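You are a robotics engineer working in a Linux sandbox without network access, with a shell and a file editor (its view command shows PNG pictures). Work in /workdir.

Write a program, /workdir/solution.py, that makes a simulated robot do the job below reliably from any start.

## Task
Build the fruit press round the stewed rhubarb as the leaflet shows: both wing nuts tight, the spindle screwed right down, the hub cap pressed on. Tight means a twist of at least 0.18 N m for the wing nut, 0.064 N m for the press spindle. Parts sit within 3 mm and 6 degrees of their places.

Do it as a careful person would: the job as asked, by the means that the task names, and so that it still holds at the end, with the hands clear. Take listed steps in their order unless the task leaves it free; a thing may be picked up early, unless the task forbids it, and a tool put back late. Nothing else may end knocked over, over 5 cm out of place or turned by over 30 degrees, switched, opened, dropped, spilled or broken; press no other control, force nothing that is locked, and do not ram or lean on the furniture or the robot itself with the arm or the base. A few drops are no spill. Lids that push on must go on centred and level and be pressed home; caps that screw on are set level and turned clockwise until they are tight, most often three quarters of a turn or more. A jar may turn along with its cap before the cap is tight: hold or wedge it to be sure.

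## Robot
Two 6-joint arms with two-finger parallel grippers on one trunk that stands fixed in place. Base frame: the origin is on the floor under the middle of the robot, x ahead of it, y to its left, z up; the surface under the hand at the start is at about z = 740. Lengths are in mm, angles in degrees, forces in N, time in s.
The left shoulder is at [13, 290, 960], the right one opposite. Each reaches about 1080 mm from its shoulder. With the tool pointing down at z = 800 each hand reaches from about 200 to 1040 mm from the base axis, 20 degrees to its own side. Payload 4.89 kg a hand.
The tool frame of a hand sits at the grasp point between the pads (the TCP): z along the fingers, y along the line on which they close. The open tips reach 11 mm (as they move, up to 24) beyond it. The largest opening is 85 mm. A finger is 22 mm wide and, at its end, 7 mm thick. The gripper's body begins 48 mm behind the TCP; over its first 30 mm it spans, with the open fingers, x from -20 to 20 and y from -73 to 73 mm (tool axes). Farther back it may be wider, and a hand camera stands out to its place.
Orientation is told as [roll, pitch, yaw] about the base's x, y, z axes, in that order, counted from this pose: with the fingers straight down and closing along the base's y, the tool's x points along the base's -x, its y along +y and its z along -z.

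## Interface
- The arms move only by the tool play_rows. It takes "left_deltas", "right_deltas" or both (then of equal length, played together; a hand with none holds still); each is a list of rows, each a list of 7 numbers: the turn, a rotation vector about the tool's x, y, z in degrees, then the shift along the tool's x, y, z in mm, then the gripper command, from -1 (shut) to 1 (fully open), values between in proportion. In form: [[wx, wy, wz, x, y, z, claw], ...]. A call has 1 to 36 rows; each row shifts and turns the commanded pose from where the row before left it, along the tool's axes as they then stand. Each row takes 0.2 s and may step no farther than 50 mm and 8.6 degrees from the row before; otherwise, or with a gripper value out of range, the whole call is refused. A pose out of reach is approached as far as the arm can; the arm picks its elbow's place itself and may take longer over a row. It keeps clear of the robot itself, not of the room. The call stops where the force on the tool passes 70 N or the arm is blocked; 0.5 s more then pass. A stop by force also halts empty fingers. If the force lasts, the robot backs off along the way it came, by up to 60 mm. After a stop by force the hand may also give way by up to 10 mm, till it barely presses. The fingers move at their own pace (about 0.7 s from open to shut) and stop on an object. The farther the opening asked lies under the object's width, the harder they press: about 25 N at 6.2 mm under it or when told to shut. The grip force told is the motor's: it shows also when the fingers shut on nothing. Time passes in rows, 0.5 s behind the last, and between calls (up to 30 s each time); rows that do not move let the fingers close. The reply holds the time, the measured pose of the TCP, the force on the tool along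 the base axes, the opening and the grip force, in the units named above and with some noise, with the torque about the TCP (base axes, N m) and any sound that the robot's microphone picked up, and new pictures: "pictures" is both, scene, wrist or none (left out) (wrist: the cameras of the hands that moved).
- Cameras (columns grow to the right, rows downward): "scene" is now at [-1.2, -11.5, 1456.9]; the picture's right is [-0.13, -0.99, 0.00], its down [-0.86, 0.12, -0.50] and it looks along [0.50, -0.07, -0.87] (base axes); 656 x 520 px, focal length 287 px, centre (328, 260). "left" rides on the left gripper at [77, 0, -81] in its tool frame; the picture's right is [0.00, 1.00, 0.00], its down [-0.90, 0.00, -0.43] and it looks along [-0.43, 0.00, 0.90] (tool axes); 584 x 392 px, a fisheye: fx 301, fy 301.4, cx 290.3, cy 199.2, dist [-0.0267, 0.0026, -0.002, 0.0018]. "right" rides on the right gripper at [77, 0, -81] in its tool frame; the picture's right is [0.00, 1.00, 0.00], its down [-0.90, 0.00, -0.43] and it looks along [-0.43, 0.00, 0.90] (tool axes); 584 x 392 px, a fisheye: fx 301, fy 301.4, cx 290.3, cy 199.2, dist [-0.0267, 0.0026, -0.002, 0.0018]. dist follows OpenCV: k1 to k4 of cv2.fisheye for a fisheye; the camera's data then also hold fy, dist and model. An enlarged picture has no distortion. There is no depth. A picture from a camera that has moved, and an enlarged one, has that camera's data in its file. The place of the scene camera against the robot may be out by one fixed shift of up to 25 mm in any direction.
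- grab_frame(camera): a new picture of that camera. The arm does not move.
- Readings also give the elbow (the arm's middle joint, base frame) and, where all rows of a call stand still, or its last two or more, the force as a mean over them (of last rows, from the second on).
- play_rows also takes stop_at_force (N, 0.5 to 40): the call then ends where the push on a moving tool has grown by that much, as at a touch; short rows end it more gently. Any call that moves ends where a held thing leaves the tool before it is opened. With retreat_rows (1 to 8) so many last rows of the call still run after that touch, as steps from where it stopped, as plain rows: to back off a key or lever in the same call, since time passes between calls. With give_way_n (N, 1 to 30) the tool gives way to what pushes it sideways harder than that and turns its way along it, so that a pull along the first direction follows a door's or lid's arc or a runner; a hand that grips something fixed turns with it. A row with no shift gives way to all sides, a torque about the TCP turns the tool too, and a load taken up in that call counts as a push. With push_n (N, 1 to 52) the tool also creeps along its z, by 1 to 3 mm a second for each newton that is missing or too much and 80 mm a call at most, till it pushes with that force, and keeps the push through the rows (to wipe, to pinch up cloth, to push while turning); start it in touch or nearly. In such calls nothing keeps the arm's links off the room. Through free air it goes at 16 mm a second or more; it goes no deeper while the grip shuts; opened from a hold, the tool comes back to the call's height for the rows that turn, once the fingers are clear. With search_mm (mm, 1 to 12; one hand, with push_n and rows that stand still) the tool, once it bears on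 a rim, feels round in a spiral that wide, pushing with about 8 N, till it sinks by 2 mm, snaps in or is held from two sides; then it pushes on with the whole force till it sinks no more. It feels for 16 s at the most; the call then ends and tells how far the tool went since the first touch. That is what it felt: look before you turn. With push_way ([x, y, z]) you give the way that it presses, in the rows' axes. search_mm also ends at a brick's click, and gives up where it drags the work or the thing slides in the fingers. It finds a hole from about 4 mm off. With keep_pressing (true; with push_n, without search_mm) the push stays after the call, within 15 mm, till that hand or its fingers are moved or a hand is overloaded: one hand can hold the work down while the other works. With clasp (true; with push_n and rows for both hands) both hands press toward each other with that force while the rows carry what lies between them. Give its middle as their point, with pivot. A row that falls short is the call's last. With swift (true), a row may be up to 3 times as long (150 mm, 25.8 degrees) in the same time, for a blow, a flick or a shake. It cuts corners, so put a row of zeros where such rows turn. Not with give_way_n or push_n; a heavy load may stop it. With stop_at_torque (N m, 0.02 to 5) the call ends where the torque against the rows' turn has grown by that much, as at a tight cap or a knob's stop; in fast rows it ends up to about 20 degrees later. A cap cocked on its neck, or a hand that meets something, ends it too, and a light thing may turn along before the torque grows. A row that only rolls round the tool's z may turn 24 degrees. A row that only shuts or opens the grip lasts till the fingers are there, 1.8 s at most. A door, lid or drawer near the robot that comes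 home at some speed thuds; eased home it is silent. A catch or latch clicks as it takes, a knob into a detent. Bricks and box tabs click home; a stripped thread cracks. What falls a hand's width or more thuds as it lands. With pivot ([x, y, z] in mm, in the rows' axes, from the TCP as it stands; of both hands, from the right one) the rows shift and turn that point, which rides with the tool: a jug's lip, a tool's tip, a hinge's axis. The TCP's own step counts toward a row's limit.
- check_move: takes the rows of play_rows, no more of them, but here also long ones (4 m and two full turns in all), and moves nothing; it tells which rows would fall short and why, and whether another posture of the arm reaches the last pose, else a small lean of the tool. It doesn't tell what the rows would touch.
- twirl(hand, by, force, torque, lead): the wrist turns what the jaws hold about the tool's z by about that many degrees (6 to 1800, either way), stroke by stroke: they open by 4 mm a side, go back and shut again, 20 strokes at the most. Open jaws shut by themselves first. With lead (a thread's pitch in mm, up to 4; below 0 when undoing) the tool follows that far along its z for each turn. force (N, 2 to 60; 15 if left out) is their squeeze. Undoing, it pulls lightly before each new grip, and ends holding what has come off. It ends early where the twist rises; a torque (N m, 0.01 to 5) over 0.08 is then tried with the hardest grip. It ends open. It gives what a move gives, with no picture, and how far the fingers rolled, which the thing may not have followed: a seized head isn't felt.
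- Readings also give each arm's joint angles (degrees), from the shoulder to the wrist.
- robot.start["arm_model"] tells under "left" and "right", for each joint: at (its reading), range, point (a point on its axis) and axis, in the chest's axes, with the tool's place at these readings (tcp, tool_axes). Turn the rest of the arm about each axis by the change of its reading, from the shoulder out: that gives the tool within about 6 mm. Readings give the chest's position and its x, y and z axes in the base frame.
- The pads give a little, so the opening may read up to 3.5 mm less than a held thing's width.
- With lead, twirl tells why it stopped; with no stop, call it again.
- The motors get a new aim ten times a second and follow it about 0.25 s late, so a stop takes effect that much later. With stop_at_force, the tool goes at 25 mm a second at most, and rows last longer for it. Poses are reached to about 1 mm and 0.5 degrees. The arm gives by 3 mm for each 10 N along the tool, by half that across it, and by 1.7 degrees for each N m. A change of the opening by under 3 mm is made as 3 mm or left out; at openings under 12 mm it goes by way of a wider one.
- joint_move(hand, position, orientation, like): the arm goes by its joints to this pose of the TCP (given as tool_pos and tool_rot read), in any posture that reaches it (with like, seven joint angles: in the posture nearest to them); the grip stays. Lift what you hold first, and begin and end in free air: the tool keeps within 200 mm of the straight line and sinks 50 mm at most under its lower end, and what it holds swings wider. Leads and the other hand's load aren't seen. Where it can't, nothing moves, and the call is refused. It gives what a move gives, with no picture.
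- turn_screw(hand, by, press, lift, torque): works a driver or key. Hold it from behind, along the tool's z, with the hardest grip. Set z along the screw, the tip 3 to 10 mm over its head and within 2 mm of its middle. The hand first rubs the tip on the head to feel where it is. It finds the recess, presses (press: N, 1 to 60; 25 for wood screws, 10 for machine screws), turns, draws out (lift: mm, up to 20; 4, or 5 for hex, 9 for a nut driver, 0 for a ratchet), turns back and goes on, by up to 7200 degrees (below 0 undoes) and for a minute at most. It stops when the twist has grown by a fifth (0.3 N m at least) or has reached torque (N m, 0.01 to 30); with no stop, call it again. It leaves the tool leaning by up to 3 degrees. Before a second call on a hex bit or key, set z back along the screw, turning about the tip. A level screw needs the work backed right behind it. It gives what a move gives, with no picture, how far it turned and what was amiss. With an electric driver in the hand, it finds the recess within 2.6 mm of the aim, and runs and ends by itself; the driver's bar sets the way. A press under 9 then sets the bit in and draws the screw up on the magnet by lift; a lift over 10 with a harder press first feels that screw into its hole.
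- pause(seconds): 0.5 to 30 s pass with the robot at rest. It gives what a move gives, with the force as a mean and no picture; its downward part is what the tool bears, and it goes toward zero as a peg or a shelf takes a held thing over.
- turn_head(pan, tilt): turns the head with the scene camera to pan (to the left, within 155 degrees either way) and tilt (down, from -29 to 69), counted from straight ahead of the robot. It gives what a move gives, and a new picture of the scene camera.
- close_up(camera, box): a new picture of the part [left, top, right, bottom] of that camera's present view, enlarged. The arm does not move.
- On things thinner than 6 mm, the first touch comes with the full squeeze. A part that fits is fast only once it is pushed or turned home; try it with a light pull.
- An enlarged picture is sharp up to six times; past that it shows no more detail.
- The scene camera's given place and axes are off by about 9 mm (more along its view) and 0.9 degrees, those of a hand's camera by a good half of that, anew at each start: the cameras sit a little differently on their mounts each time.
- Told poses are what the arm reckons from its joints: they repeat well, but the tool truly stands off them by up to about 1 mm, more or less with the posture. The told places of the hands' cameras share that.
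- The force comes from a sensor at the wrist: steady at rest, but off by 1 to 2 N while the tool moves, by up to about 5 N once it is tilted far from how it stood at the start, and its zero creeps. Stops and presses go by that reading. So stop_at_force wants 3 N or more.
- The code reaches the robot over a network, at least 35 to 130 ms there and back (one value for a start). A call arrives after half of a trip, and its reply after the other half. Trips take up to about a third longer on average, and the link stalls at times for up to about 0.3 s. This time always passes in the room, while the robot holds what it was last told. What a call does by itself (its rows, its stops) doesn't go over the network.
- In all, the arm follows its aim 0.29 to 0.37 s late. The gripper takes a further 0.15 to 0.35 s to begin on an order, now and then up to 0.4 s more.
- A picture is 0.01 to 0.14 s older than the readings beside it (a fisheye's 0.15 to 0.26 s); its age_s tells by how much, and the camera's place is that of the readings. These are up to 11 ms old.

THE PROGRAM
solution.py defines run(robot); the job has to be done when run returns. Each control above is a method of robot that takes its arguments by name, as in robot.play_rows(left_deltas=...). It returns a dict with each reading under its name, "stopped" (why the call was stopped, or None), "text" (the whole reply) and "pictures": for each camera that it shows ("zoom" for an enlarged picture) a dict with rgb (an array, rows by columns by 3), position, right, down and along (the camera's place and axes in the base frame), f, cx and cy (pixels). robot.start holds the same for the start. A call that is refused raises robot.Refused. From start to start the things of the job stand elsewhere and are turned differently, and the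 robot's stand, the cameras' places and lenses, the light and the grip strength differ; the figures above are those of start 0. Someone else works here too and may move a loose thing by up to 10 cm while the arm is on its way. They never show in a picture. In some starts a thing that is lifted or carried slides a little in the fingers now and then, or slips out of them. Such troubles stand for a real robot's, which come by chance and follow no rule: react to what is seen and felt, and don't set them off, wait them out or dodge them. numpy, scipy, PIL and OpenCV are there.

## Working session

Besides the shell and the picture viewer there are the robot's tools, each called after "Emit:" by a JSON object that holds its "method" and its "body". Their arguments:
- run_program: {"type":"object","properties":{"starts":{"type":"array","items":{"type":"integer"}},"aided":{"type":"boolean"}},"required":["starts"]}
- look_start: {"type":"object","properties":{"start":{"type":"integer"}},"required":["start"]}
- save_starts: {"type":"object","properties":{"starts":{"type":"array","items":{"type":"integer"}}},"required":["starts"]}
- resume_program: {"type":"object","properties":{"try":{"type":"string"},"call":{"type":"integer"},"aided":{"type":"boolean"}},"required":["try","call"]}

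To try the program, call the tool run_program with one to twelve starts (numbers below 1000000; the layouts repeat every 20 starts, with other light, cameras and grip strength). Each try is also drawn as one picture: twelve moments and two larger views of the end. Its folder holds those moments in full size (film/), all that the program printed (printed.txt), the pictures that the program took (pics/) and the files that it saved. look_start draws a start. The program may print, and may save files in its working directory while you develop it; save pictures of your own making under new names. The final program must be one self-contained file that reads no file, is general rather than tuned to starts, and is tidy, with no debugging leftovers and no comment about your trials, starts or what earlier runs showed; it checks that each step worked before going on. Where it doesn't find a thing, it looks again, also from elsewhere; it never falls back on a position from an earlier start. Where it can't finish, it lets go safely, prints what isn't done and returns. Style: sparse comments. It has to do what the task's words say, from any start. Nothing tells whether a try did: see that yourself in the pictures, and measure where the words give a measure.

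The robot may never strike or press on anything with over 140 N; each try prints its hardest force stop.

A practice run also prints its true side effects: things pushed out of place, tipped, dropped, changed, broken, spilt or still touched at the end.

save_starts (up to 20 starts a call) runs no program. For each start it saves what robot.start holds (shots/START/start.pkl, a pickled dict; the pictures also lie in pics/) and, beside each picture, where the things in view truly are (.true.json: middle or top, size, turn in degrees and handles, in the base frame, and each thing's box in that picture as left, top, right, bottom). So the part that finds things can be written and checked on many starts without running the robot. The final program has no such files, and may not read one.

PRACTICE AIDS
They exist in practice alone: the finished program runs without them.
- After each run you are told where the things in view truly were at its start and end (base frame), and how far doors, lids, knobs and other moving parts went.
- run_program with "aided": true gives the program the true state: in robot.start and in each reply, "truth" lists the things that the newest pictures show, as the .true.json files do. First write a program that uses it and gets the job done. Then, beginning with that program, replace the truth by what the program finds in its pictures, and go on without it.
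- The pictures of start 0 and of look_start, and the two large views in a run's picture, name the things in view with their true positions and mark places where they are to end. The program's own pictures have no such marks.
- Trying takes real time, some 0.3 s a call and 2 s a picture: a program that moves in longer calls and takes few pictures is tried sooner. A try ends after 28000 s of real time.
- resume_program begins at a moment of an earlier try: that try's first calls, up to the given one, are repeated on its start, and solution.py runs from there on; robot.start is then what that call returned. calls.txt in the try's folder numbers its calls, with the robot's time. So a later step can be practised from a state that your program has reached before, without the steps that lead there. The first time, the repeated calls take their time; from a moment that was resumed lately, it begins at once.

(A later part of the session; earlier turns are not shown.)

```bash
cd /workdir && cat src/60_job.py
```

```text
# ---------------------------------------------------------------- the job

ATTEMPTS, SURVEYS = 20, 16
BASE_SIGHTS = [((0, 0, 40), 270, 0, 0, 360), ((0, 0, 60), 270, -60, 10, 330), ((0, 0, 60), 270, 75, 20, 330),
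               ((-POST, 0, 150), 190, 30, 35, 150), ((POST, 0, 150), 190, -30, 35, 150)]


class Job:
    def __init__(self, robot):
        self.robot, self.bench = robot, Bench()
        self.arms = {hand: Arm(robot, hand, self.bench) for hand in SIDE}
        self.arm = self.arms['left']
        self.surveys = self.done = 0
        self.press_touched = False

    def build(self):
        self.get_bearings()
        self.survey()
        self.assemble()

    def assemble(self):
        while self.done < len(STEPS):
            self.fit_part(STEPS[self.done])
            self.done += 1

    def use(self, hand):
        """That arm, with the other one out of the way."""
        if self.arm.hand != hand:
            self.arm.park()
            self.arm = self.arms[hand]
        return self.arm

    @property
    def both(self):
        return sorted(self.arms.values(), key=lambda arm: arm is not self.arm)

    def arm_for(self, p):
        along = apply(inv(self.bench.base.T), p)[0]
        return self.use('left' if along < -130 else 'right' if along > 60 else self.arm.hand)

    # ------------------------------------------------------------ finding things

    def get_bearings(self):
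        for arm in self.arms.values():
            arm.park()
        self.furnish(*self.overview())
        for hand in SIDE:
            self.calibrate_camera(self.use(hand))

    def furnish(self, base, mat, leaflet):
        bench = self.bench
        bench.base, bench.mat = Thing(BASE, base), Thing(MAT, mat)
        bench.base.fitted = True
        bench.things.append(bench.base)
        bench.floor.append(bench.mat)
        behind = [slab((-520, -100), (200, 420), (-9, 60), mat), slab((-1500, 1500), (420, 600), (-9, 1000), mat)]
        bench.room += [Thing(EASEL, leaflet), *behind]
        bench.unseen = [slab((-600, 600), (-220, 260), (-9, 100), mat)]

    def overview(self):
        """The poses of base, mat and leaflet, as the scene camera tells them."""
        for pan, tilt in (None, None), (0, 58), (-20, 52), (20, 52), (0, 42):
            reply = self.robot.turn_head(pan=pan, tilt=tilt) if tilt else self.robot.grab_frame(camera='scene')
            view = View(reply['pictures']['scene'], np.eye(4), np.eye(4))
            share, base = find_base(view)
            if share > 0.45:
                share, mat = find_mat(view, base)
                if share > 0.45:
                    level = (TABLE_HEIGHT + MAT_THICKNESS - base[2, 3]) * UP
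                    leaflet = shifted(find_leaflet(view, mat)[1], level)
                    return shifted(base, level), flat(*mat[:2, 3], (base[:3, 3] + level)[2], yaw_of(mat)), leaflet
        raise Trouble('the base of the press is not in sight')

    def look_at_base(self, T, point, distance, yaw, tilt, size):
        arm, p = self.arm, apply(T, point)
        arm.visit(p, distance, (tilt, tilt - 15), -SIDE[arm.hand] * yaw)
        return arm.look(p, size)

    def calibrate_camera(self, arm):
        """Learns from looks at the base how the hand's camera sits, and where the base is for this arm."""
        bench = self.bench
        views = [self.look_at_base(bench.base.T, *BASE_SIGHTS[0])]
        T = search(views, BASE.shape, [bench.base.T @ spun(a) for a in range(-4, 5, 2)], grid(42, 3), 3)[0][1]
        T = fit(views, BASE.shape, T, np.array([20, 20, 2, 0.1, 0.1, 5]), (6, 4, 3, 2))[1]
        views += [self.look_at_base(T, *sight) for sight in BASE_SIGHTS[1:]]
        T = calibrate(arm.mount, views, BASE.shape, T, (8, 8, 6, 6, 4, 4, 3, 2.5, 1.6, 1), 20)
        T[2, 3] = self.feel_plate(T) - PLATE_TOP
        arm.base = calibrate(arm.mount, views, BASE.shape, T, (2.5, 1.6, 1, 0.7, 0.6), 0.001)
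        if support(views, BASE.shape, arm.base) < 0.4:
            raise Trouble('the base of the press is not made out')
        level = flat(*arm.base[:3, 3], yaw_of(arm.base))
        change = level @ inv(flat(*bench.base.T[:3, 3], yaw_of(bench.base.T)))
        bench.base.T = level
        for thing in [bench.mat] + bench.room[1:] + bench.unseen:
            thing.T = change @ thing.T

    def feel_plate(self, base):
        """The height of the base's plate, by touch."""
        arm, opening = self.arm, 30
        middle = apply(base, (0, 0, PLATE_TOP))
        choices = tips_down_at(middle, opening)
        gaps = np.min([arm.gaps(backed(choices, back), opening, [Thing(POSTS, base)]) for back in (0, 25, 50)], 0)
        cost = np.where(within_reach(arm.hand, choices) & (gaps > 12), arm.travel(choices) - 5 * gaps, np.inf)
        for T in choices[np.argsort(cost)[:min(np.isfinite(cost).sum(), 3)]]:
            if arm.move(backed(T, 45), opening, [T]):
                arm.trim(backed(T, 15))
                short = arm.touch(backed(T, -8), 3.5, 2.5)
                tips = apply(arm.tool, [(x, y, reach_of_tips(opening)) for x in (-11, 11) for y in (-22, 22)])
                arm.glide(backed(T, 45))
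                if abs(short - 8) < 6:
                    return tips[:, 2].min()
        return middle[2]

    def follow_base(self):
        """Makes up for a shift of the press, such as a part that jams may cause."""
        bench, base = self.bench, self.arm.base
        views = among([self.look_at_base(base, *sight) for sight in BASE_SIGHTS], bench.others(bench.base))
        T = search(views, BASE.shape, [base @ spun(a) for a in range(-5, 6)], grid(18, 1.5), 1.5)[0][1]
        share, T = fit(views, BASE.shape, T, np.array([5, 5, 0.001, 0.001, 0.001, 3]))
        if share > support(views, BASE.shape, base) + 0.03:
            change = T @ inv(base)
            for arm in self.both:
                arm.base = change @ arm.base
            for thing in bench.things:
                thing.T = change @ thing.T if thing.fitted else thing.T

    def survey(self):
        """Looks over the whole table and finds all loose things anew, each time from other places."""
        if self.surveys == SURVEYS:
            raise Trouble('looking over the table again does not help')
        bench, views = self.bench, []
        aside, tilt = [((0, 0), 0), ((90, -50), -15), ((-70, 50), 15), ((160, 0), 0)][self.surveys % 4]
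        self.surveys += 1
        stations = [('right', 60), ('right', 350), ('left', -270)]
        for hand, x in sorted(stations, key=lambda station: station[0] != self.arm.hand):
            for y in (-24, 146) if x != 350 else (146, -24):
                arm, p = self.use(hand), apply(bench.mat.T, (x + np.sign(x) * aside[0], y + aside[1], 0))
                arm.visit(p, 320, (tilt, tilt - 15, tilt + 15), 0)
                views.append(arm.look(p, 420))
        bench.take_stock(views)

    def close_looks(self, thing):
        arm, p, reach = self.arm_for(thing.middle), thing.middle, thing.shape.reach
        views = []
        for tilts in (0, -12, 15), (35, -38, -52):
            arm.visit(p, 165 + reach, tilts, seen=thing)
            views.append(arm.look(p, 2 * reach + 45))
        return among(views, self.bench.others(thing))

    def inspect(self, thing):
        """Fits the thing's pose to two close looks, and tells whether they bear it out."""
        for _ in range(2):
            views, expected = self.close_looks(thing), thing.middle
            share, thing.T = self.bench.identify(views, thing)
            if share < 0.3 or np.linalg.norm(thing.middle - expected) < (22 if share > 0.8 else 8):
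                break
        for other in self.bench.neighbours(thing, 22):
            part, T = fit(among(views, self.bench.others(other)), other.shape, other.T, np.array([2, 2, 1, 1, 1, 2.0]))
            other.T = T if part > 0.55 else other.T
        return share > (0.64 if thing.kind.small else 0.52)

    def locate(self, kind, thing):
        """That thing, or else another loose one of its kind, seen from near."""
        bench = self.bench
        for _ in range(5):
            if thing not in bench.things:
                loose = [other for other in bench.all_of(kind) if not other.fitted]
                thing = min(loose, key=lambda other: np.linalg.norm(other.middle - bench.base.middle), default=None)
            if thing:
                if self.inspect(thing):
                    return thing
                bench.mistakes.append((kind, thing.T[:3, 3]))
            self.survey()
        raise Trouble(f'the {kind.name} is not in sight')

    # ------------------------------------------------------------ one step of the leaflet

    def fit_part(self, step):
        thing, problem = None, None
        for _ in range(ATTEMPTS):
            try:
                thing = self.locate(step.kind, thing)
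                doubtful, self.press_touched = self.press_touched, False
                if self.in_place(thing, step):
                    thing.fitted = self.finish(thing, step)
                elif doubtful:
                    self.follow_base()
                else:
                    self.bring(thing, step)
                if thing.fitted:
                    return
            except Trouble as trouble:
                problem = trouble
                self.recover()
        raise Trouble(problem or f'the {step.kind.name} does not sit right')

    def bring(self, thing, step):
        """Takes the part one move nearer to its place, or else makes it easier to grip."""
        if any(self.clear_away(other) for other in self.bench.lying_on(thing)):
            return
        if thing.misses > 1 and self.nudge(thing):
            return
        if self.pick(thing, step, RANKS):
            self.put(step, RANKS)
        elif not (self.clear_away(self.hindrance(thing, step)) or self.nudge(thing)):
            self.survey()
            raise Trouble(f'there is no way to grip the {thing.kind.name}')

    def nudge(self, thing):
        """Slides a small part to where it has more room; tells whether there was a way to."""
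        if not thing.kind.small or thing.bottom > self.bench.level + 3:
            return False
        thing.T = self.bench.seated(thing)
        for arm in self.both:
            for start, end in shoves(arm, thing):
                if self.use(arm.hand).move(shifted(start, 32 * UP), FORK, [start, end]):
                    way, thing.misses = unit(end[:3, 3] - start[:3, 3]), 0
                    self.bench.misgrips.append(start)
                    arm.trim(shifted(start, 25 * UP))
                    if arm.touch(start, 3.5) < 2:
                        arm.touch(end, 8)
                        tips = apply(arm.tool, (0, 0, reach_of_tips(FORK)))
                        thing.T = shifted(thing.T, max(0, (tips - thing.middle) @ way + 19) * way)
                        arm.glide(shifted(arm.aim, -4 * way))
                    arm.glide(shifted(arm.aim, 35 * UP))
                    return True
        return False

    def clear_away(self, thing):
        possible = thing and thing.kind.pinches and self.inspect(thing) and self.pick(thing, None, RANKS[1:])
        if possible:
            self.put(None, RANKS[1:])
        return possible

    def hindrance(self, thing, step):
        """The loose neighbour without which the part could be gripped, if there is one."""
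        bench, things = self.bench, self.bench.things
        try:
            for other in bench.neighbours(thing, 60):
                bench.things = bench.others(other) if other.kind.pinches else bench.things
                if any(plans(self.both, thing, step, RANKS)):
                    return other
        finally:
            bench.things = things

    def in_place(self, thing, step):
        aside, above, turn = step.miss(thing.T, self.arm.base)
        lowest = step.thread.seat - step.place[2, 3] if step.thread else 0
        highest = step.entry if step.kind is CAP else 0
        return aside < 2.2 and lowest - 3 < above < highest + 3 and turn < 4.5

    def finish(self, thing, step):
        if step.thread:
            return self.screw_down(thing, step)
        return self.press_home(thing, step) if step.kind is CAP else True

    def recover(self):
        arm = self.arm
        if arm.held and self.still_holds():
            arm.width = arm.gap
            try:
                self.lift()
                self.put(None, RANKS[1:])
            except Trouble:
                if arm.held and self.still_holds():
                    self.set_down()
        if arm.opening == SHUT:
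            arm.grip(min(OPEN_WIDE, max(arm.gap, arm.width) + SPARE))

    def pick(self, thing, step, ranks):
        """Grips and lifts the part; tells whether there was a way to."""
        thing.T = self.bench.seated(thing)
        for arm, grasp in plans(self.both, thing, step, ranks):
            T, width = grasp.at(thing.T), grasp.pinch.width
            top = apply(inv(T) @ thing.T, thing.shape.corners)[:, 2].min()
            standoff = np.clip(reach_of_tips(width) - top + 8, 20, 45)
            if self.use(arm.hand).move(backed(T, standoff), width + SPARE, [T, shifted(T, 30 * UP)]):
                break
        else:
            return False
        self.last_look(thing)
        T = grasp.at(thing.T)
        arm.trim(backed(T, standoff - 3))
        self.bench.misgrips.append(T)
        thing.misses += 1
        if not (self.reach_round(thing, T, width) and self.close_on(grasp.pinch)):
            arm.glide(backed(arm.aim, 25))
            raise Trouble(f'the fingers missed the {thing.kind.name}')
        hold = inv(arm.tool) @ thing.T
        arm.held, arm.hold = thing, shifted(hold, (0, -apply(hold, grasp.pinch.middle)[1], 0))
        self.lift()
        self.check_hold()
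        if apply(arm.hold, grasp.pinch.middle)[2] - apply(hold, grasp.pinch.middle)[2] > 6:
            self.set_down()
            raise Trouble(f'the {thing.kind.name} slid in the fingers')
        self.bench.misgrips.pop()
        thing.misses = 0
        return True

    def reach_round(self, thing, T, width):
        """Lowers the open fingers to T. Near the ground they feel for it, and leave room for their swing."""
        arm = self.arm
        arm.aim = arm.tool
        if arm.gaps(T[None], width, self.bench.floor)[0] > (2.4 if thing.kind is NUT else 1.4):
            return arm.touch(T, 3.5) < 2.5
        if arm.touch(backed(T, -4), 3.5) > 6.5:
            return False
        arm.glide(shifted(arm.aim, (reach_of_tips(width) - reach_of_tips(arm.gap) + 0.4) * UP))
        if thing.kind is WASHER:
            arm.grip(width + 3)
            arm.aim = arm.tool
            arm.touch(backed(arm.aim, -4), 3.5)
        return True

    def close_on(self, pinch):
        """Shuts the fingers, by stages where the pinch is a ticklish one; they open again if it fails."""
        arm, width = self.arm, pinch.width
        arm.width, ticklish = width, pinch.span or arm.opening < width + SPARE
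        for opening in (width + 3, width - 2.5) if ticklish else ():
            arm.grip(opening)
        if not ticklish or arm.squeeze > 1 or arm.gap > width - 1.5:
            arm.grip(SHUT)
            if max(width - 4.5, 2) < arm.gap < width + 3.5:
                return True
        arm.grip(min(OPEN_WIDE, max(arm.gap, width) + SPARE))
        return False

    def last_look(self, thing):
        """Checks, with the fingers just over it, that the thing still lies as it did."""
        views = among([self.arm.look(thing.middle, 2 * thing.shape.reach + 45)], self.bench.others(thing))
        share, T = fit(views, thing.shape, thing.T, np.array([1.5, 1.5, 0.3, 0.5, 0.5, 2]), (2, 1.3, 1, 0.7))
        if share < 0.35 or apart(T, thing.T)[0] > 3:
            raise Trouble(f'the {thing.kind.name} has moved')
        thing.T = T

    def lift(self):
        """Raises the held part straight up till it is clear of its neighbours."""
        arm = self.arm
        heights = np.arange(25, 200, 10)
        T = shifted(np.tile(arm.aim, (len(heights), 1, 1)), heights[:, None] * UP)
        gaps = clearance(spread(T @ arm.hold, arm.held.shape.cloud), 0, self.bench.others(arm.held))
        arm.glide(T[np.argmax(gaps > 12)], 10)

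    def still_holds(self):
        arm = self.arm
        if arm.gap < 2:
            arm.held.T, arm.held = arm.tool @ arm.hold, None
        return arm.held is not None

    def check_hold(self):
        """Sees how the part lies in the fingers now."""
        arm = self.arm
        thing, T = arm.held, arm.tool @ arm.hold
        if not self.still_holds():
            raise Trouble(f'the {thing.kind.name} slipped out')
        if abs(arm.gap - arm.width) > 4.5:
            raise Trouble(f'the {thing.kind.name} has turned in the fingers')
        views = among([arm.look(apply(T, thing.shape.middle), 2 * thing.shape.reach + 45)], self.bench.others(thing))
        axes, pads = arm.tool[:3, :3], apply(arm.tool, (0, 0, reach_of_tips(arm.gap) - 5))
        found = [fit(views, thing.shape, T, np.array([0.5, 0.5, 1.0, 1.5, 3, 1.5]), (1.6, 1.0, 0.7), axes)]
        swung = [turned(T, a, pads, axes[:, 1]) for a in range(-40, 41, 4)]
        guesses = [guess for _, guess in search(views, thing.shape, swung, np.arange(-6, 20.0)[:, None] * -UP, 0.7)[:2]]
        for T in guesses + [shifted(T, -slide * UP) for slide in range(20, 33, 4)]:
            share, T = fit(views, thing.shape, T, np.array([1.5, 0.5, 1.5, 1.5, 4, 1.5]), (1.6, 1.0, 0.7), axes)
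            found.append((share - 0.1, T))
        arm.hold = inv(arm.tool) @ best_of(found)[1]

    def put(self, step, ranks=RANKS):
        """Takes the held part to the best place that this grip allows, and lets it go there."""
        arm = self.arm
        thing = arm.held
        for _ in range(5):
            hold = arm.hold
            place, T = best_place(arm, thing, step, hold, arm.width, ranks)
            if place is None:
                raise Trouble(f'there is no room to set the {thing.kind.name} down')
            if not arm.move(shifted(T, (place.entry + 16) * UP), onward=[T], pace=0.5 if thing.kind is BASKET else 1):
                raise Trouble(f'there is no way to the place of the {thing.kind.name}')
            self.check_hold()
            if max(apart(hold, arm.hold)) < 4:
                break
        else:
            raise Trouble(f'the {thing.kind.name} keeps shifting in the fingers')
        self.lower(place, T @ hold @ inv(arm.hold))
        if place.step and step.thread:
            self.start_thread(step)
        self.let_go()

    def let_go(self):
        arm = self.arm
        arm.held.T, arm.held = arm.tool @ arm.hold, None
        arm.grip(arm.width + SPARE)
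        arm.glide(backed(arm.aim, 35))

    def set_down(self):
        """Lowers what is held onto whatever lies under it."""
        arm = self.arm
        arm.aim = arm.tool
        arm.touch(shifted(arm.aim, (TABLE_HEIGHT - arm.aim[2, 3]) * UP), 4)
        self.let_go()

    def lower(self, place, T):
        """Lowers the held part to T, feeling for its guide if need be. Deep in that, it may slide the rest."""
        arm = self.arm
        self.press_touched |= bool(place.step)
        for height in (14,) if np.isinf(place.slack) else (9, 4):
            arm.trim(shifted(T, (place.entry + height) * UP))
        for search_width in (4, 0):
            end = shifted(arm.aim, (T[2, 3] - place.beyond - arm.aim[2, 3]) * UP)
            short = arm.touch(end, place.push) - place.beyond
            if not self.still_holds():
                raise Trouble('the part slipped out')
            if short < place.slack:
                return
            if search_width and place.entry > 5:
                way = (-UP @ arm.tool[:3, :3]).tolist()
                arm.play(arm.still(2), push_n=10, search_mm=search_width, push_way=way)
                arm.aim = arm.tool
        if not place.step or short > place.entry - 15:
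            raise Trouble(f'the {arm.held.kind.name} does not go down')

    # ------------------------------------------------------------ threads and the cap

    def start_thread(self, step):
        """Turns the held part onto its thread, and tries with a light pull that it has caught."""
        arm = self.arm
        axis = apply(arm.aim @ arm.hold, (0, 0, 0))
        path = [turned(arm.aim, -a, axis) for a in np.linspace(0, FIRST_TURN, 37)]
        if arm.play(rows_along(path, SHUT), push_n=5, stop_at_torque=0.15):
            reached = np.argmin([apart(arm.tool, T)[1] for T in path])
            arm.play(rows_along([arm.tool, *path[reached::-1]], SHUT))
        top = arm.tool
        path = [top, shifted(top, 6 * UP), shifted(top, 1.2 * UP)]
        arm.play(rows_along(path[:2], SHUT, 3) + arm.still(2))
        arm.aim = arm.tool
        if arm.tool[2, 3] - top[2, 3] > 1.8 and arm.force[2] > -5:
            raise Trouble(f'the {step.kind.name} did not catch its thread')
        arm.play(rows_along(path[1:], SHUT) + arm.still(2))
        arm.aim = arm.tool

    def take_for_turning(self, thing, step):
        """Grips a part on its thread, with the wrist wound back."""
        arm, thread = self.arm, step.thread
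        centre = arm.base @ step.place
        upright = flat(*centre[:2, 3], thing.T[2, 3], yaw_of(thing.T))
        T = np.array([Grasp(thread.pinch).at(way) for way in thing.kind.likenesses(upright, 10)])
        fine = np.all([within_reach(arm.hand, T @ spun(a)) for a in np.linspace(0, thread.stroke, 21)], 0)
        if not fine.any():
            fine = np.all([within_reach(arm.hand, T @ spun(a)) for a in (0, 45, 90)], 0)
        T = T[fine][0]
        if apart(arm.aim, T)[0] > 8 or tilt_of(arm.aim) < 178:
            if not arm.move(backed(T, 40), thread.sweep, [T]):
                raise Trouble(f'there is no way to the {thing.kind.name}')
            arm.trim(backed(T, 25))
            if arm.touch(T, 4) > 2:
                raise Trouble(f'the fingers did not get round the {thing.kind.name}')
        else:
            q = solve_arm(arm.hand, np.array([arm.aim, T]))[0][:, 5]
            self.roll(SIDE[arm.hand] * (q[0] - q[1]), 24)
            arm.trim(T)
        zero = (arm.twist + 2 * arm.steady_twist(2)) / 3
        arm.width = thread.pinch.width
        arm.grip(SHUT)
        if abs(arm.gap - arm.width) > 4:
            raise Trouble(f'the fingers missed the {thing.kind.name}')
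        return zero

    def roll(self, degrees, step, **options):
        """Rolls the tool clockwise; tells how far it went, and whether a stop ended it."""
        arm = self.arm
        start, before = arm.aim, solve_arm(arm.hand, arm.tool[None])[0][0, 5]
        n = int(np.ceil(abs(degrees) / step))
        stopped = arm.play([[0, 0, degrees / n, 0, 0, 0, claw(arm.opening)]] * n, **options)
        went = SIDE[arm.hand] * (before - solve_arm(arm.hand, arm.tool[None])[0][0, 5])
        arm.aim = start @ spun(went if stopped else degrees)
        if 'push_n' in options:
            arm.aim[2, 3] = arm.tool[2, 3]
        return went, stopped

    def turn(self, thing, thread, degrees, step, **options):
        went, stopped = self.roll(degrees, step, **options)
        thing.T = shifted(thing.T @ spun(-went), -thread.pitch * went / 360 * UP)
        return stopped

    def turn_left(self):
        """How far the wrist can still roll clockwise."""
        arm = self.arm
        return JOINT_RANGE[5, 1] + SIDE[arm.hand] * solve_arm(arm.hand, arm.aim[None])[0][0, 5]

    def screw_down(self, thing, step):
        arm, thread = self.arm, step.thread
        seat = arm.base[2, 3] + thread.seat
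        for _ in range(24):
            zero = self.take_for_turning(thing, step)
            degrees = min(thread.stroke, self.turn_left())
            free = np.clip((thing.T[2, 3] - seat - 1.5) / thread.pitch * 360, 0, degrees)
            felt = False
            for span, pace in (free, 24), (degrees - free, 6):
                if span > 3 and not felt:
                    felt = self.turn(thing, thread, span, pace, push_n=2, stop_at_torque=thread.snug)
            tight = felt and self.tighten(thing, thread, zero)
            arm.grip(thread.sweep)
            if tight:
                arm.glide(backed(arm.aim, 40))
                return self.inspect(thing) and abs(thing.T[2, 3] - seat) < 3
        return False

    def tighten(self, thing, thread, zero):
        """Turns in small steps till the torque has held, at rest, in several of them."""
        arm, proof = self.arm, 0
        for _ in range(40):
            share = (min(arm.twist, arm.steady_twist(1)) - zero) / thread.torque
            proof += share if share > 1 else 0
            if proof >= 3 or self.turn_left() < 5:
                break
            self.turn(thing, thread, 3, 3)
        return proof >= 3

    def press_home(self, cap, step):
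        arm = self.arm
        top = apply(cap.T, (0, 0, CAP.shape.corners[:, 2].max()))
        T = tips_down_at(top, SHUT)
        T = T[np.argmin(np.where(within_reach(arm.hand, T), arm.travel(T), np.inf))]
        if not arm.move(backed(T, 25), 1, [T]):
            raise Trouble('there is no way to the hub cap')
        arm.grip(SHUT)
        arm.trim(backed(T, 6))
        arm.touch(backed(T, -4), 5)
        arm.play(arm.still(14), push_n=52)
        arm.aim = arm.tool
        arm.glide(backed(arm.aim, 50))
        return self.inspect(cap) and step.miss(cap.T, arm.base)[1] < (2.5 if arm.snapped else 1)

    def leave(self):
        """Lets go of what is held, as gently as may be, and clears the hands."""
        arm = self.arm
        if arm.held:
            self.set_down()
        arm.park()


def run(robot):
    job = Job(robot)
    for stage in job.build, job.leave:
        try:
            stage()
        except (Trouble, robot.Refused) as trouble:
            print('Stopped:', trouble)
    if job.done < len(STEPS):
        print('Not fitted:', ', '.join(step.kind.name for step in STEPS[job.done:]))
```

```bash
cd /workdir && cat src/20_parts.py src/55_plan.py
```

```text
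# ---------------------------------------------------------------- the parts, as measured on the kit

TABLE_HEIGHT, MAT_THICKNESS, TABLE_MARGIN = 740.0, 9.0, 40.0
PLATE_TOP, PAN_FLOOR, RHUBARB, SHOULDER, STUD_TOP = 24.0, 28.0, 73.0, 126.0, 181.5
POST, BLOCK_OFFSET = 100.0, 20.0
UPRIGHT, LYING, FLIPPED = np.eye(3), rot('x', 90), rot('x', 180)
ROUND = 0


def arc(radius, angles):
    return radius * np.c_[np.cos(np.radians(angles)), np.sin(np.radians(angles))]


def spun(degrees):
    return pose(R=rot('z', degrees))


def level_ways(headings):
    return np.c_[arc(1, headings), np.zeros(len(headings))]


ANY = level_ways(range(0, 180, 15))
LEANS = (0, 12, 24, 36, 48, 60)


class Pinch:
    """A place for the pads: its middle, the lines on which they may close, and how deep the tips go.

    The pads may lean and stand aside by the amounts given. On a part that lies askew they reach
    deeper, to both ends of the span. A rough pinch serves only to move the part to a better place.
    """

    def __init__(self, middle, ways, width, depths, cost=0, leans=LEANS, asides=(0, 4, 7), span=0, rough=False):
        self.middle, self.ways = np.array(middle, float), np.vstack([ways, np.negative(ways)])
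        self.width, self.depths, self.cost, self.span, self.rough = width, depths, cost, span, rough
        self.leans, self.asides = ({*values, *np.negative(values)} for values in (leans, asides))


class Kind:
    """A sort of part. period: its symmetry about z; rests: how it may be found lying; drop: how far it may fall."""

    def __init__(self, name, colour, shape, period=ROUND, pinches=(), rests=(UPRIGHT,), reversible=False, drop=2.5):
        self.name, self.colour, self.shape, self.period = name, colour, shape, period
        self.pinches, self.rests, self.reversible, self.drop = pinches, rests, reversible, drop
        self.small = shape.reach < 28

    def resting(self, R, xy, ground):
        """The pose with this orientation, its middle over xy and its lowest point on the ground."""
        middle = R @ self.shape.middle
        return pose((*(xy - middle[:2]), ground - (self.shape.corners @ R[2]).min()), R)

    def turns(self, rest, step):
        """The orientations that look different while it lies that way."""
        span = self.period if abs(rest[2, 2]) > 0.9 else 180 if self.reversible else 360
        n = max(1, int(np.ceil(span / step)))
        return [rot('z', span * i / n) @ rest for i in range(n)]

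    def tumbles(self, step):
        """Orientations all round, about that many degrees apart."""
        for tilt in range(step, 91 if self.reversible else 181, step):
            n = max(1, round(360 * np.sin(np.radians(tilt)) / step))
            for i, roll in itertools.product(range(n), range(0, self.period or 1, step)):
                yield rot('z', 360 * i / n) @ rot('x', tilt) @ rot('z', roll)

    def flipped(self, T):
        return T @ turned(np.eye(4), 180, self.shape.middle, 'x')

    def likenesses(self, T, step=15):
        """The poses in which the part looks as it does at T."""
        ways = [T, self.flipped(T)] if self.reversible else [T]
        return np.array([way @ spun(a) for way in ways for a in range(0, 360, self.period or step)])


def wall_pinches(radius, z, width, depth, step):
    ways = level_ways(range(0, 360, step))
    return [Pinch(radius * way + z * UP, way, width, [depth], 0, (0, 12), [0]) for way in ways]


def bar_pinches(y, z, width, offset):
    plain = [Pinch((x, y, z), Y, width, (7, 5, 3, 1), abs(x), asides=[0]) for x in (0, -offset, offset)]
    return plain + [Pinch((0, y, z + 3), Y, width, [3], 30, LEANS[2:], [7])]


WING = [(7.5, 1.3), (15.4, 4.1), (20.8, 13.1), (20, 21.6), (14.6, 21.7), (7.5, 11.4)]

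MAT = Kind('mat', 'blue', Shape([box((-410.4, 410.4), (-163.8, 163.8), -MAT_THICKNESS, 0)], spacing=6), 180)
LEAFLET = Kind('leaflet', 'grey', Shape([box((-219, 219), (0, 310), -2, 0, pose(R=rot('x', 53)))], spacing=6), 360)
EASEL = Kind('room round the leaflet', None, Shape(
    [Prism([(-16, 0), (260, 0), (200, 260), (178, 260)], -234, 234, pose(R=rot('z', 90) @ LYING))]))
BASE = Kind('base', 'red', Shape(
    [box((-120, 120), (-85, 85), 3, 19.5), box((-115, 115), (-80, 80), 0, PLATE_TOP, drawn=False)]
    + [box((75, 88), (-3, 3), PLATE_TOP, 32, spun(a), drawn=False) for a in range(45, 360, 90)]
    + [tube for x in (-POST, POST) for tube in (
        Tube(12, PLATE_TOP, 28.7, xy=(x, 0), drawn=False), Tube(7.5, 19, 122, xy=(x, 0)),
        Tube(8, 120, 125.6, xy=(x, 0), drawn=False), Tube(3.8, 125, 179.3, xy=(x, 0)))],
    [(x, 0, z, r) for x in (-POST, POST) for z, r in ((28.7, 12), (125.6, 8))], 2.5), 180)
POSTS = Kind('posts', None, Shape([Tube(8, 0, STUD_TOP, xy=(x, 0)) for x in (-POST, POST)]))
STAND = Kind('spindle stand', 'wood', Shape([box((-20, 20), (-20, 20), 0, 32)], [(0, 0, 32, 7.7)]), 90)
REST = Kind('washer rest', 'wood', Shape([box((-22, 22), (-5, 5), 0, 8)], spacing=1), 180)
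PAN = Kind('juice pan', 'grey', Shape(
    [Tube(74.3, 0, 24, 71), Tube(71, 0, 4, drawn=False)]
    + [box((56.5, 60), (-3.5, 3.5), 4, 10, spun(a)) for a in range(0, 360, 60)], spacing=2),
    60, wall_pinches(72.6, 16, 4, 8, 30))
BASKET = Kind('basket', 'warm', Shape(
    [box((48.5, 55.2), (-6.7, 6.7), 0, 75, spun(a)) for a in range(0, 360, 20)]
    + [Tube(48.5, 0, 45, drawn=False)], spacing=4), 20, wall_pinches(51.8, 62, 6.5, 11, 20))
BOARD = Kind('half-round board', 'wood', Shape(
    [Prism(arc(46, np.linspace(1.3, 178.7, 13)), 0, 12), box((-32.7, 32.7), (13, 27), 12, 31)], spacing=2),
    360, bar_pinches(20, 23, 14, 12))
BLOCK = Kind('pressing block', 'brown', Shape([box((-40, 40), (-10, 10), 0, 20)]),
             180, bar_pinches(0, 11, 20, 15))
PAD = Kind('pressure pad', 'black', Shape([Tube(29, 0, 14, marks=[(8, 14)])]),
           ROUND, [Pinch((0, 0, 7), ANY, 58, (4.5, 3, 1.5))])
COLLAR = Kind('spacer collar', 'black', Shape([Tube(11, 0, 24, 5)], spacing=1),
              ROUND, [Pinch((0, 0, 12), ANY, 22, (7, 5, 3, 1.5)), Pinch((0, 0, 12), UP, 24, (7, 4, 1), rough=True)],
              (UPRIGHT, LYING), True)
BEAM = Kind('cross beam', 'red', Shape(
    [box((-118, 118), (-17, 17), 0, 20)],
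    [(0, 0, 20, 13), (0, 0, 20, 7), (POST, 0, 20, 4.7), (-POST, 0, 20, 4.7)], 2),
    180, bar_pinches(0, 11, 34, 15))
WASHER = Kind('washer', 'mirror', Shape([Tube(12, 0, 3, 4.7)], spacing=1),
              ROUND, [Pinch((0, 0, 1.5), ANY, 24, (3, 1.3), leans=[0])], reversible=True, drop=4.5)
NUT = Kind('wing nut', 'gold', Shape(
    [Tube(8.25, 0, 12.2, 5)] + [Prism(WING, -1.6, 1.6, pose(R=rot('z', a) @ LYING)) for a in (0, 180)], spacing=1),
    180, [Pinch((0, 0, 17), X, 41.5, (8, 7, 6, 5, 4, 3, 2, 1.3), 0, [0], (0, 2, 4), 41.5),
          Pinch((0, 0, 9), UP, 19, (6, 5), 0, LEANS[:2], (0, 2), rough=True),
          Pinch((0, 0, 8), Y, 16.5, (4, 2), 0, LEANS[:3], (0, 4), rough=True)], (UPRIGHT, LYING, rot('x', 123)))
SPINDLE = Kind('spindle', 'mirror', Shape(
    [Tube(3.9, 0, 14.5), Tube(5.3, 14.5, 49.6), Tube(15.1, 49.6, 65.8), Tube(4.9, 65.8, 94.8)], spacing=1),
    ROUND, [Pinch((0, 0, 58), ANY, 30, (7, 5, 3), asides=(0, 4)),
            Pinch((0, 0, 35), ANY, 13, (6, 4), 20, (0, 24), (0, 4), rough=True),
            Pinch((0, 0, 80), ANY, 10, (6, 4), 40, (0, 24), (0, 4), rough=True)], (UPRIGHT, LYING))
WHEEL = Kind('hand wheel', 'black', Shape(
    [Tube(13, 0, 21.7, 5.3), Ring(37.8, 4.9, 4.7)]
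    + [box((13, 33.2), (-2.75, 2.75), 2.3, 7.6, spun(a)) for a in range(0, 360, 60)]),
    60, [Pinch((0, 0, 16), ANY, 26, (5, 3.5), leans=LEANS[:3])])
CAP = Kind('hub cap', 'gold', Shape([Tube(11, 0, 13.4)], spacing=1),
           ROUND, [Pinch((0, 0, 7), ANY, 22, (4.5, 3, 1.5)), Pinch((0, 0, 6.7), UP, 13.4, (7, 4, 1), rough=True)],
           (UPRIGHT, LYING, FLIPPED))
CAP_MOUTH = Shape([Tube(11, 0, 13.4, drawn=False)], [(0, 0, 0, 5.1)], 1)
KIT = {PAN: 1, BASKET: 1, BEAM: 1, WHEEL: 1, PAD: 1, BOARD: 2, BLOCK: 2, STAND: 1, SPINDLE: 1,
       WASHER: 2, CAP: 1, NUT: 2, COLLAR: 2}


class Thing:
    def __init__(self, kind, T):
        self.kind, self.shape, self.T = kind, kind.shape, T
        self.fitted = False
        self.misses = 0

    @property
    def middle(self):
        return apply(self.T, self.shape.middle)

    @property
    def top(self):
        return apply(self.T, self.shape.corners)[:, 2].max()

    @property
    def bottom(self):
        return apply(self.T, self.shape.corners)[:, 2].min()

    def distance(self, P):
        return self.shape.distance(apply(inv(self.T), P))


def reach_of_tips(opening):
    """How far the finger tips stand beyond the TCP: they swing forward as they shut."""
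    return np.sqrt(57.5 ** 2 - (opening / 2 - 5.5) ** 2) - 33


def finger_outline(opening):
    """One finger as convex polygons in the tool's y and z, each with its half width."""
    y, z = opening / 2, reach_of_tips(opening)
    knuckle = (55 + opening / 12, -63 - opening / 3.5)
    return [([(y, z), (y, z - 38), (y + 7, z - 38), (y + 7, z)], 11),
            ([(y + 7, z - 12.5), (y + 7, z - 40), (y + 19, z - 40), (y + 15.5, z - 20), (y + 12.5, z - 12.5)], 8),
            ([(y + 7, z - 18), (y + 7, z - 50), (y + 32, z - 52), (y + 14, z - 34)], 13.5),
            ([(y + 2, z - 40), (6, -80), (knuckle[0] + 7, knuckle[1] - 8), (knuckle[0] + 7, knuckle[1] + 4),
              (y + 32, z - 48)], 19.5)]


@functools.lru_cache(None)
def fingers(opening):
    side_view = np.array([[0.0, 0, 1], [1, 0, 0], [0, 1, 0]])
    solids = [Prism(polygon, -half, half, pose(R=rot('z', a) @ side_view))
              for a in (0, 180) for polygon, half in finger_outline(opening)]
    return Shape(solids + [box((-20, 20), (-30, 30), -80, -48), Tube(38, -150, -70)])


# ---------------------------------------------------------------- the leaflet's steps, and grips for them

SPARE = 7.5
FORK = 12
FIRST_TURN = 295


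class Thread:
    """seat: the part's height when right down; snug: the torque that tells so; torque: what it is tightened to."""

    def __init__(self, pitch, seat, snug, torque, pinch, sweep, stroke):
        self.pitch, self.seat, self.snug, self.torque = pitch, seat, snug, torque
        self.pinch, self.sweep, self.stroke = pinch, sweep, stroke


class Step:
    """Where a part is let go, in the base's frame. entry: the height over that at which it meets its guide."""

    def __init__(self, kind, place, entry, push=12.0, thread=None):
        self.kind, self.place, self.entry, self.push, self.thread = kind, place, entry, push, thread

    def miss(self, T, base):
        """How far a part at T stands aside from its place, above it, and turned from it."""
        kind, local = self.kind, inv(base @ self.place) @ T
        off = apply(local, kind.shape.middle) - kind.shape.middle
        turn = abs(wrap(yaw_of(local), kind.period)) if kind.period and not self.thread else 0
        return np.hypot(off[0], off[1]), off[2], np.hypot(tilt_of(local), turn)


NUT_THREAD = Thread(1.25, 173, 0.13, 0.24, NUT.pinches[2], 52, 180)
SPINDLE_THREAD = Thread(3.9, 139, 0.06, 0.08, SPINDLE.pinches[0], 42, 300)
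ENDS = (-1, 1)
STEPS = [
    Step(PAN, flat(0, 0, PLATE_TOP), 10),
    Step(BASKET, flat(0, 0, PAN_FLOOR), 22),
    *[Step(BOARD, flat(0, 0, RHUBARB, yaw), 32) for yaw in (0, 180)],
    *[Step(BLOCK, flat(end * BLOCK_OFFSET, 0, 104, 90), 2, 6) for end in ENDS],
    Step(PAD, flat(0, 0, 124), 2, 6),
    *[Step(COLLAR, flat(end * POST, 0, SHOULDER), STUD_TOP - SHOULDER) for end in ENDS],
    Step(BEAM, flat(0, 0, 150), STUD_TOP - 150, 15),
    *[Step(WASHER, flat(end * POST, 0, 170), STUD_TOP - 170) for end in ENDS],
    *[Step(NUT, flat(end * POST, 0, 180.5), 2, 6, NUT_THREAD) for end in ENDS],
    Step(SPINDLE, flat(0, 0, 155.5), 15, 6, SPINDLE_THREAD),
    Step(WHEEL, flat(0, 0, 205), 30),
    Step(CAP, flat(0, 0, 227), 8, 15),
]


class Grasp:
    def __init__(self, pinch, facing=0, lean=0, depth=None, aside=0):
        self.pinch, self.facing, self.lean, self.aside = pinch, facing, lean, aside
        self.depth = pinch.depths[0] if depth is None else depth
        self.cost = pinch.cost + lean ** 2 / 12 + 15 * (pinch.depths[0] - self.depth) + aside ** 2

    def at(self, T):
        """The tool's pose on a part at T. On a part that lies, the pads close level."""
        pinch = self.pinch
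        across, down, depth = T[:3, :3] @ pinch.ways[self.facing], -T[:3, 2], self.depth
        if lies(T):
            across, down, depth = unit(across * [1, 1, 0]), -UP, depth + abs(across[2]) * pinch.span / 2
        R = np.c_[np.cross(across, down), across, down] @ rot('y', self.lean)
        return pose(apply(T, pinch.middle), R) @ pose((self.aside, 0, depth - reach_of_tips(pinch.width)))


class Place:
    """Poses in which a part may be let go, and what speaks against each.

    slack: how far short of them it may stop; beyond: how far past them the hand aims.
    """

    def __init__(self, poses, entry, push, slack, step=None, cost=0, beyond=6):
        self.poses, self.entry, self.push, self.slack = np.array(poses), entry, push, slack
        self.step, self.cost, self.beyond = step, cost, beyond


def working_cost(arm, T, width, rise, things):
    """What speaks against gripping or letting go at each of the tool's poses; inf where it can't be done."""
    stages = [(T, width), (T, width + SPARE), (backed(T, 18), width + SPARE), (backed(T, 40), width + SPARE),
              (shifted(T, rise / 2 * UP), width), (shifted(T, rise * UP), width)]
    fine = np.all([within_reach(arm.hand, stage) for stage, _ in stages[1:]], 0)
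    gaps = np.full(len(T), 50.0)
    for stage, opening in stages:
        gaps[fine] = np.minimum(gaps[fine], arm.gaps(stage[fine], opening, things))
        fine[fine] = (gaps[fine] > 1.5) & (arm.gaps(stage[fine], opening, arm.bench.floor) > -0.6)
    tilt = np.degrees(np.arccos(np.clip(-T[:, 2, 2], -1, 1)))
    return np.where(fine, 5 * (10 - gaps).clip(0) + tilt ** 2 / 24 + 0.15 * arm.travel(T), np.inf)


def grasps(arm, thing):
    """The best grasp that the arm has room for at each pinch, facing and lean: (cost, grasp)."""
    bench, found = arm.bench, {}
    things = bench.round_about(thing)
    for pinch in thing.kind.pinches:
        slope = np.abs(pinch.ways @ (thing.T[2, :3] if lies(thing.T) else UP))
        facings = np.flatnonzero(slope < min(slope.min() + 0.01, 0.38 if pinch.span else 0.8))
        options = [Grasp(pinch, *x) for x in itertools.product(facings, pinch.leans, pinch.depths, pinch.asides)]
        T = np.array([grasp.at(thing.T) for grasp in options]).reshape(-1, 4, 4)
        cost = working_cost(arm, T, pinch.width, 30, things) + [grasp.cost for grasp in options]
        for back in 0, 15:
            fine = np.isfinite(cost)
            cost[fine] += np.where(arm.gaps(backed(T[fine], back), pinch.width + SPARE, [thing]) > 0.5, 0, np.inf)
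        fine = np.isfinite(cost)
        cost[fine] += 30 * (2.2 - arm.gaps(T[fine], pinch.width, bench.floor)).clip(0)
        cost += bench.bad_memories(T)
        for i in np.argsort(cost)[:np.isfinite(cost).sum()]:
            found.setdefault((pinch, options[i].facing, options[i].lean), (cost[i], options[i]))
    return found.values()


def own_places(arm, thing, step, hold):
    T = arm.base @ step.place
    if not step.thread:
        return [Place(step.kind.likenesses(T), step.entry, step.push, step.kind.drop + 1, step)]
    if hold[2, 2] > -0.99:
        return []
    poses = np.array([T @ spun(a) for a in range(0, 360, 10)])
    fine = np.all([within_reach(arm.hand, poses @ spun(-a) @ inv(hold)) for a in np.linspace(0, FIRST_TURN, 21)], 0)
    return [Place(poses[fine], step.entry, step.push, 7, step)] if fine.any() else []


def upright_places(arm, thing, step, hold):
    """Ways to stand a part up. One that rights itself may go down aslant, one on its head goes on its side."""
    if thing.kind is SPINDLE:
        return [Place(SPINDLE.likenesses(flat(*stand.T[:2, 3], stand.bottom)), 34, 5, 3.5)
                for stand in arm.bench.all_of(STAND)]
    down = inv(hold)[:3, 2]
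    slants = (13, 26) if len(thing.kind.rests) > 1 and abs(down[2]) < 0.7 else ()
    slants += tuple(a for a in ((90, 100, 123) if thing.kind is NUT else (90, 100)) if a < tilt_of(thing.T) - 18)
    return (free_place(arm.bench, thing, R) for R in [UPRIGHT] + [rot(np.cross(down, -UP), a) for a in slants])


def plain_places(arm, thing, step, hold):
    return [free_place(arm.bench, thing, thing.T[:3, :3])]


def free_place(bench, thing, R):
    """A nut is let go just over the mat: pressed on it aslant, it would spring from the fingers."""
    laid = np.array([thing.kind.resting(rot('z', a) @ R, np.zeros(2), 0) for a in range(0, 360, 30)])
    poses = np.reshape([shifted(laid, spot) for spot in bench.free_spots(thing)], (-1, 4, 4))
    return Place(poses, 2, 4, np.inf, None, np.arange(len(poses)) // len(laid) * 20, -1.2 if thing.kind is NUT else 4)


RANKS = (own_places, upright_places, plain_places)


def leads_on(arm, thing, step, T):
    """Whether the part, if it lay at T, could be stood up or fitted from there."""
    real, thing.T = thing.T, T
    found = any(plans([arm], thing, step, RANKS[:2]))
    thing.T = real
    return found


def best_place(arm, thing, step, hold, width, ranks):
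    """The first place of those ranks that the arm can serve, and the tool's best pose for it."""
    for rank in ranks:
        for place in (place for place in rank(arm, thing, step, hold) if len(place.poses)):
            T, things = place.poses @ inv(hold), arm.bench.obstacles(thing)
            cost = place.cost + working_cost(arm, shifted(T, thing.kind.drop * UP), width, place.entry + 15, things)
            order = np.argsort(cost)[:min(np.isfinite(cost).sum(), 24)]
            if len(order):
                halfway = step and rank is plain_places
                onward = (i for i in order if halfway and leads_on(arm, thing, step, place.poses[i]))
                return place, T[next(onward, order[0])]
    return None, None


def plans(arms, thing, step, ranks):
    """Grasps that lead on, as (arm, grasp): first those that serve a higher rank, and the first arm's."""
    options = [(cost + 150 * i, arm, grasp, inv(grasp.at(thing.T)) @ thing.T)
               for i, arm in enumerate(arms) for cost, grasp in grasps(arm, thing)]

    def with_slant(option):
        slant = 180 - tilt_of(option[3])
        return option[0] + (min(slant, 180 - slant) if thing.kind.reversible else slant) ** 2 / 24

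    for rank in ranks:
        weighed, offered = collections.Counter(), collections.Counter()
        for _, arm, grasp, hold in sorted(options, key=with_slant if rank is own_places else lambda option: option[0]):
            group = arm, grasp.lean
            if offered[group] < 4 and weighed[group] < 14 and (rank is plain_places or not grasp.pinch.rough):
                weighed[group] += 1
                if best_place(arm, thing, step, hold, grasp.pinch.width, [rank])[0]:
                    offered[group] += 1
                    yield arm, grasp


def shove_cost(bench, thing, shift):
    """What speaks against sliding a part by that much; inf where it would meet something or leave its ground."""
    reach, end, things = thing.shape.reach, thing.middle + shift, bench.round_about(thing)
    track = apply(thing.T, thing.shape.cloud) + np.linspace(0, 1, 12)[:, None, None] * shift
    gaps = clearance(track, 0, things)
    beyond = np.abs(apply(inv(bench.mat.T), end)[:2]) - MAT.shape.corners.max(0)[:2]
    if gaps.min() < min(gaps[0] - 0.5, 3) or np.any(beyond > ((90, -15) if bench.mat in things else -reach)):
        return np.inf
    room = room_at(np.array([(*end[:2], thing.bottom)]), reach, things)[0]
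    return 15 * max(0, 14 - room) + 4 * max(0, 320 - elbow_room(end)) + np.linalg.norm(shift)


def shoves(arm, thing):
    """Ways to slide a part to a handier place with the fingers' edges: the tool's first and last pose, best first."""
    options, P = [], apply(thing.T, thing.shape.cloud) - thing.middle
    for way in level_ways(range(0, 360, 20)):
        cost, length = min((shove_cost(arm.bench, thing, length * way), length) for length in (30, 55, 85))
        choices = itertools.product((-1, 1), range(-36, 37, 12), (thing.bottom, arm.bench.level), (4, 18))
        for facing, lean, height, standoff in choices if np.isfinite(cost) else ():
            R = np.c_[facing * way, np.cross(way, UP) * facing, -UP] @ rot('y', lean)
            tips = (*thing.middle[:2], height + 2.2 + 11 * abs(R[2, 0]))
            T = shifted(backed(pose(tips, R), reach_of_tips(FORK)), -11 * way)
            start, end = shifted(T, ((P @ way).min() - standoff) * way), shifted(T, (length - 8) * way)
            options.append((cost + 6 * (height - thing.bottom) + standoff, start, end))
    if not options:
        return []
    cost, start, end = map(np.array, zip(*options))
    cost += arm.bench.bad_memories(start)
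    for share in 0, 0.33, 0.67, 1:
        fine = np.isfinite(cost)
        things = arm.bench.round_about(thing) + [thing] * (share == 0)
        cost[fine] += working_cost(arm, (start + share * (end - start))[fine], FORK, 30, things) / 4
    return [(start[i], end[i]) for i in np.argsort(cost)[:min(np.isfinite(cost).sum(), 6)]]
```

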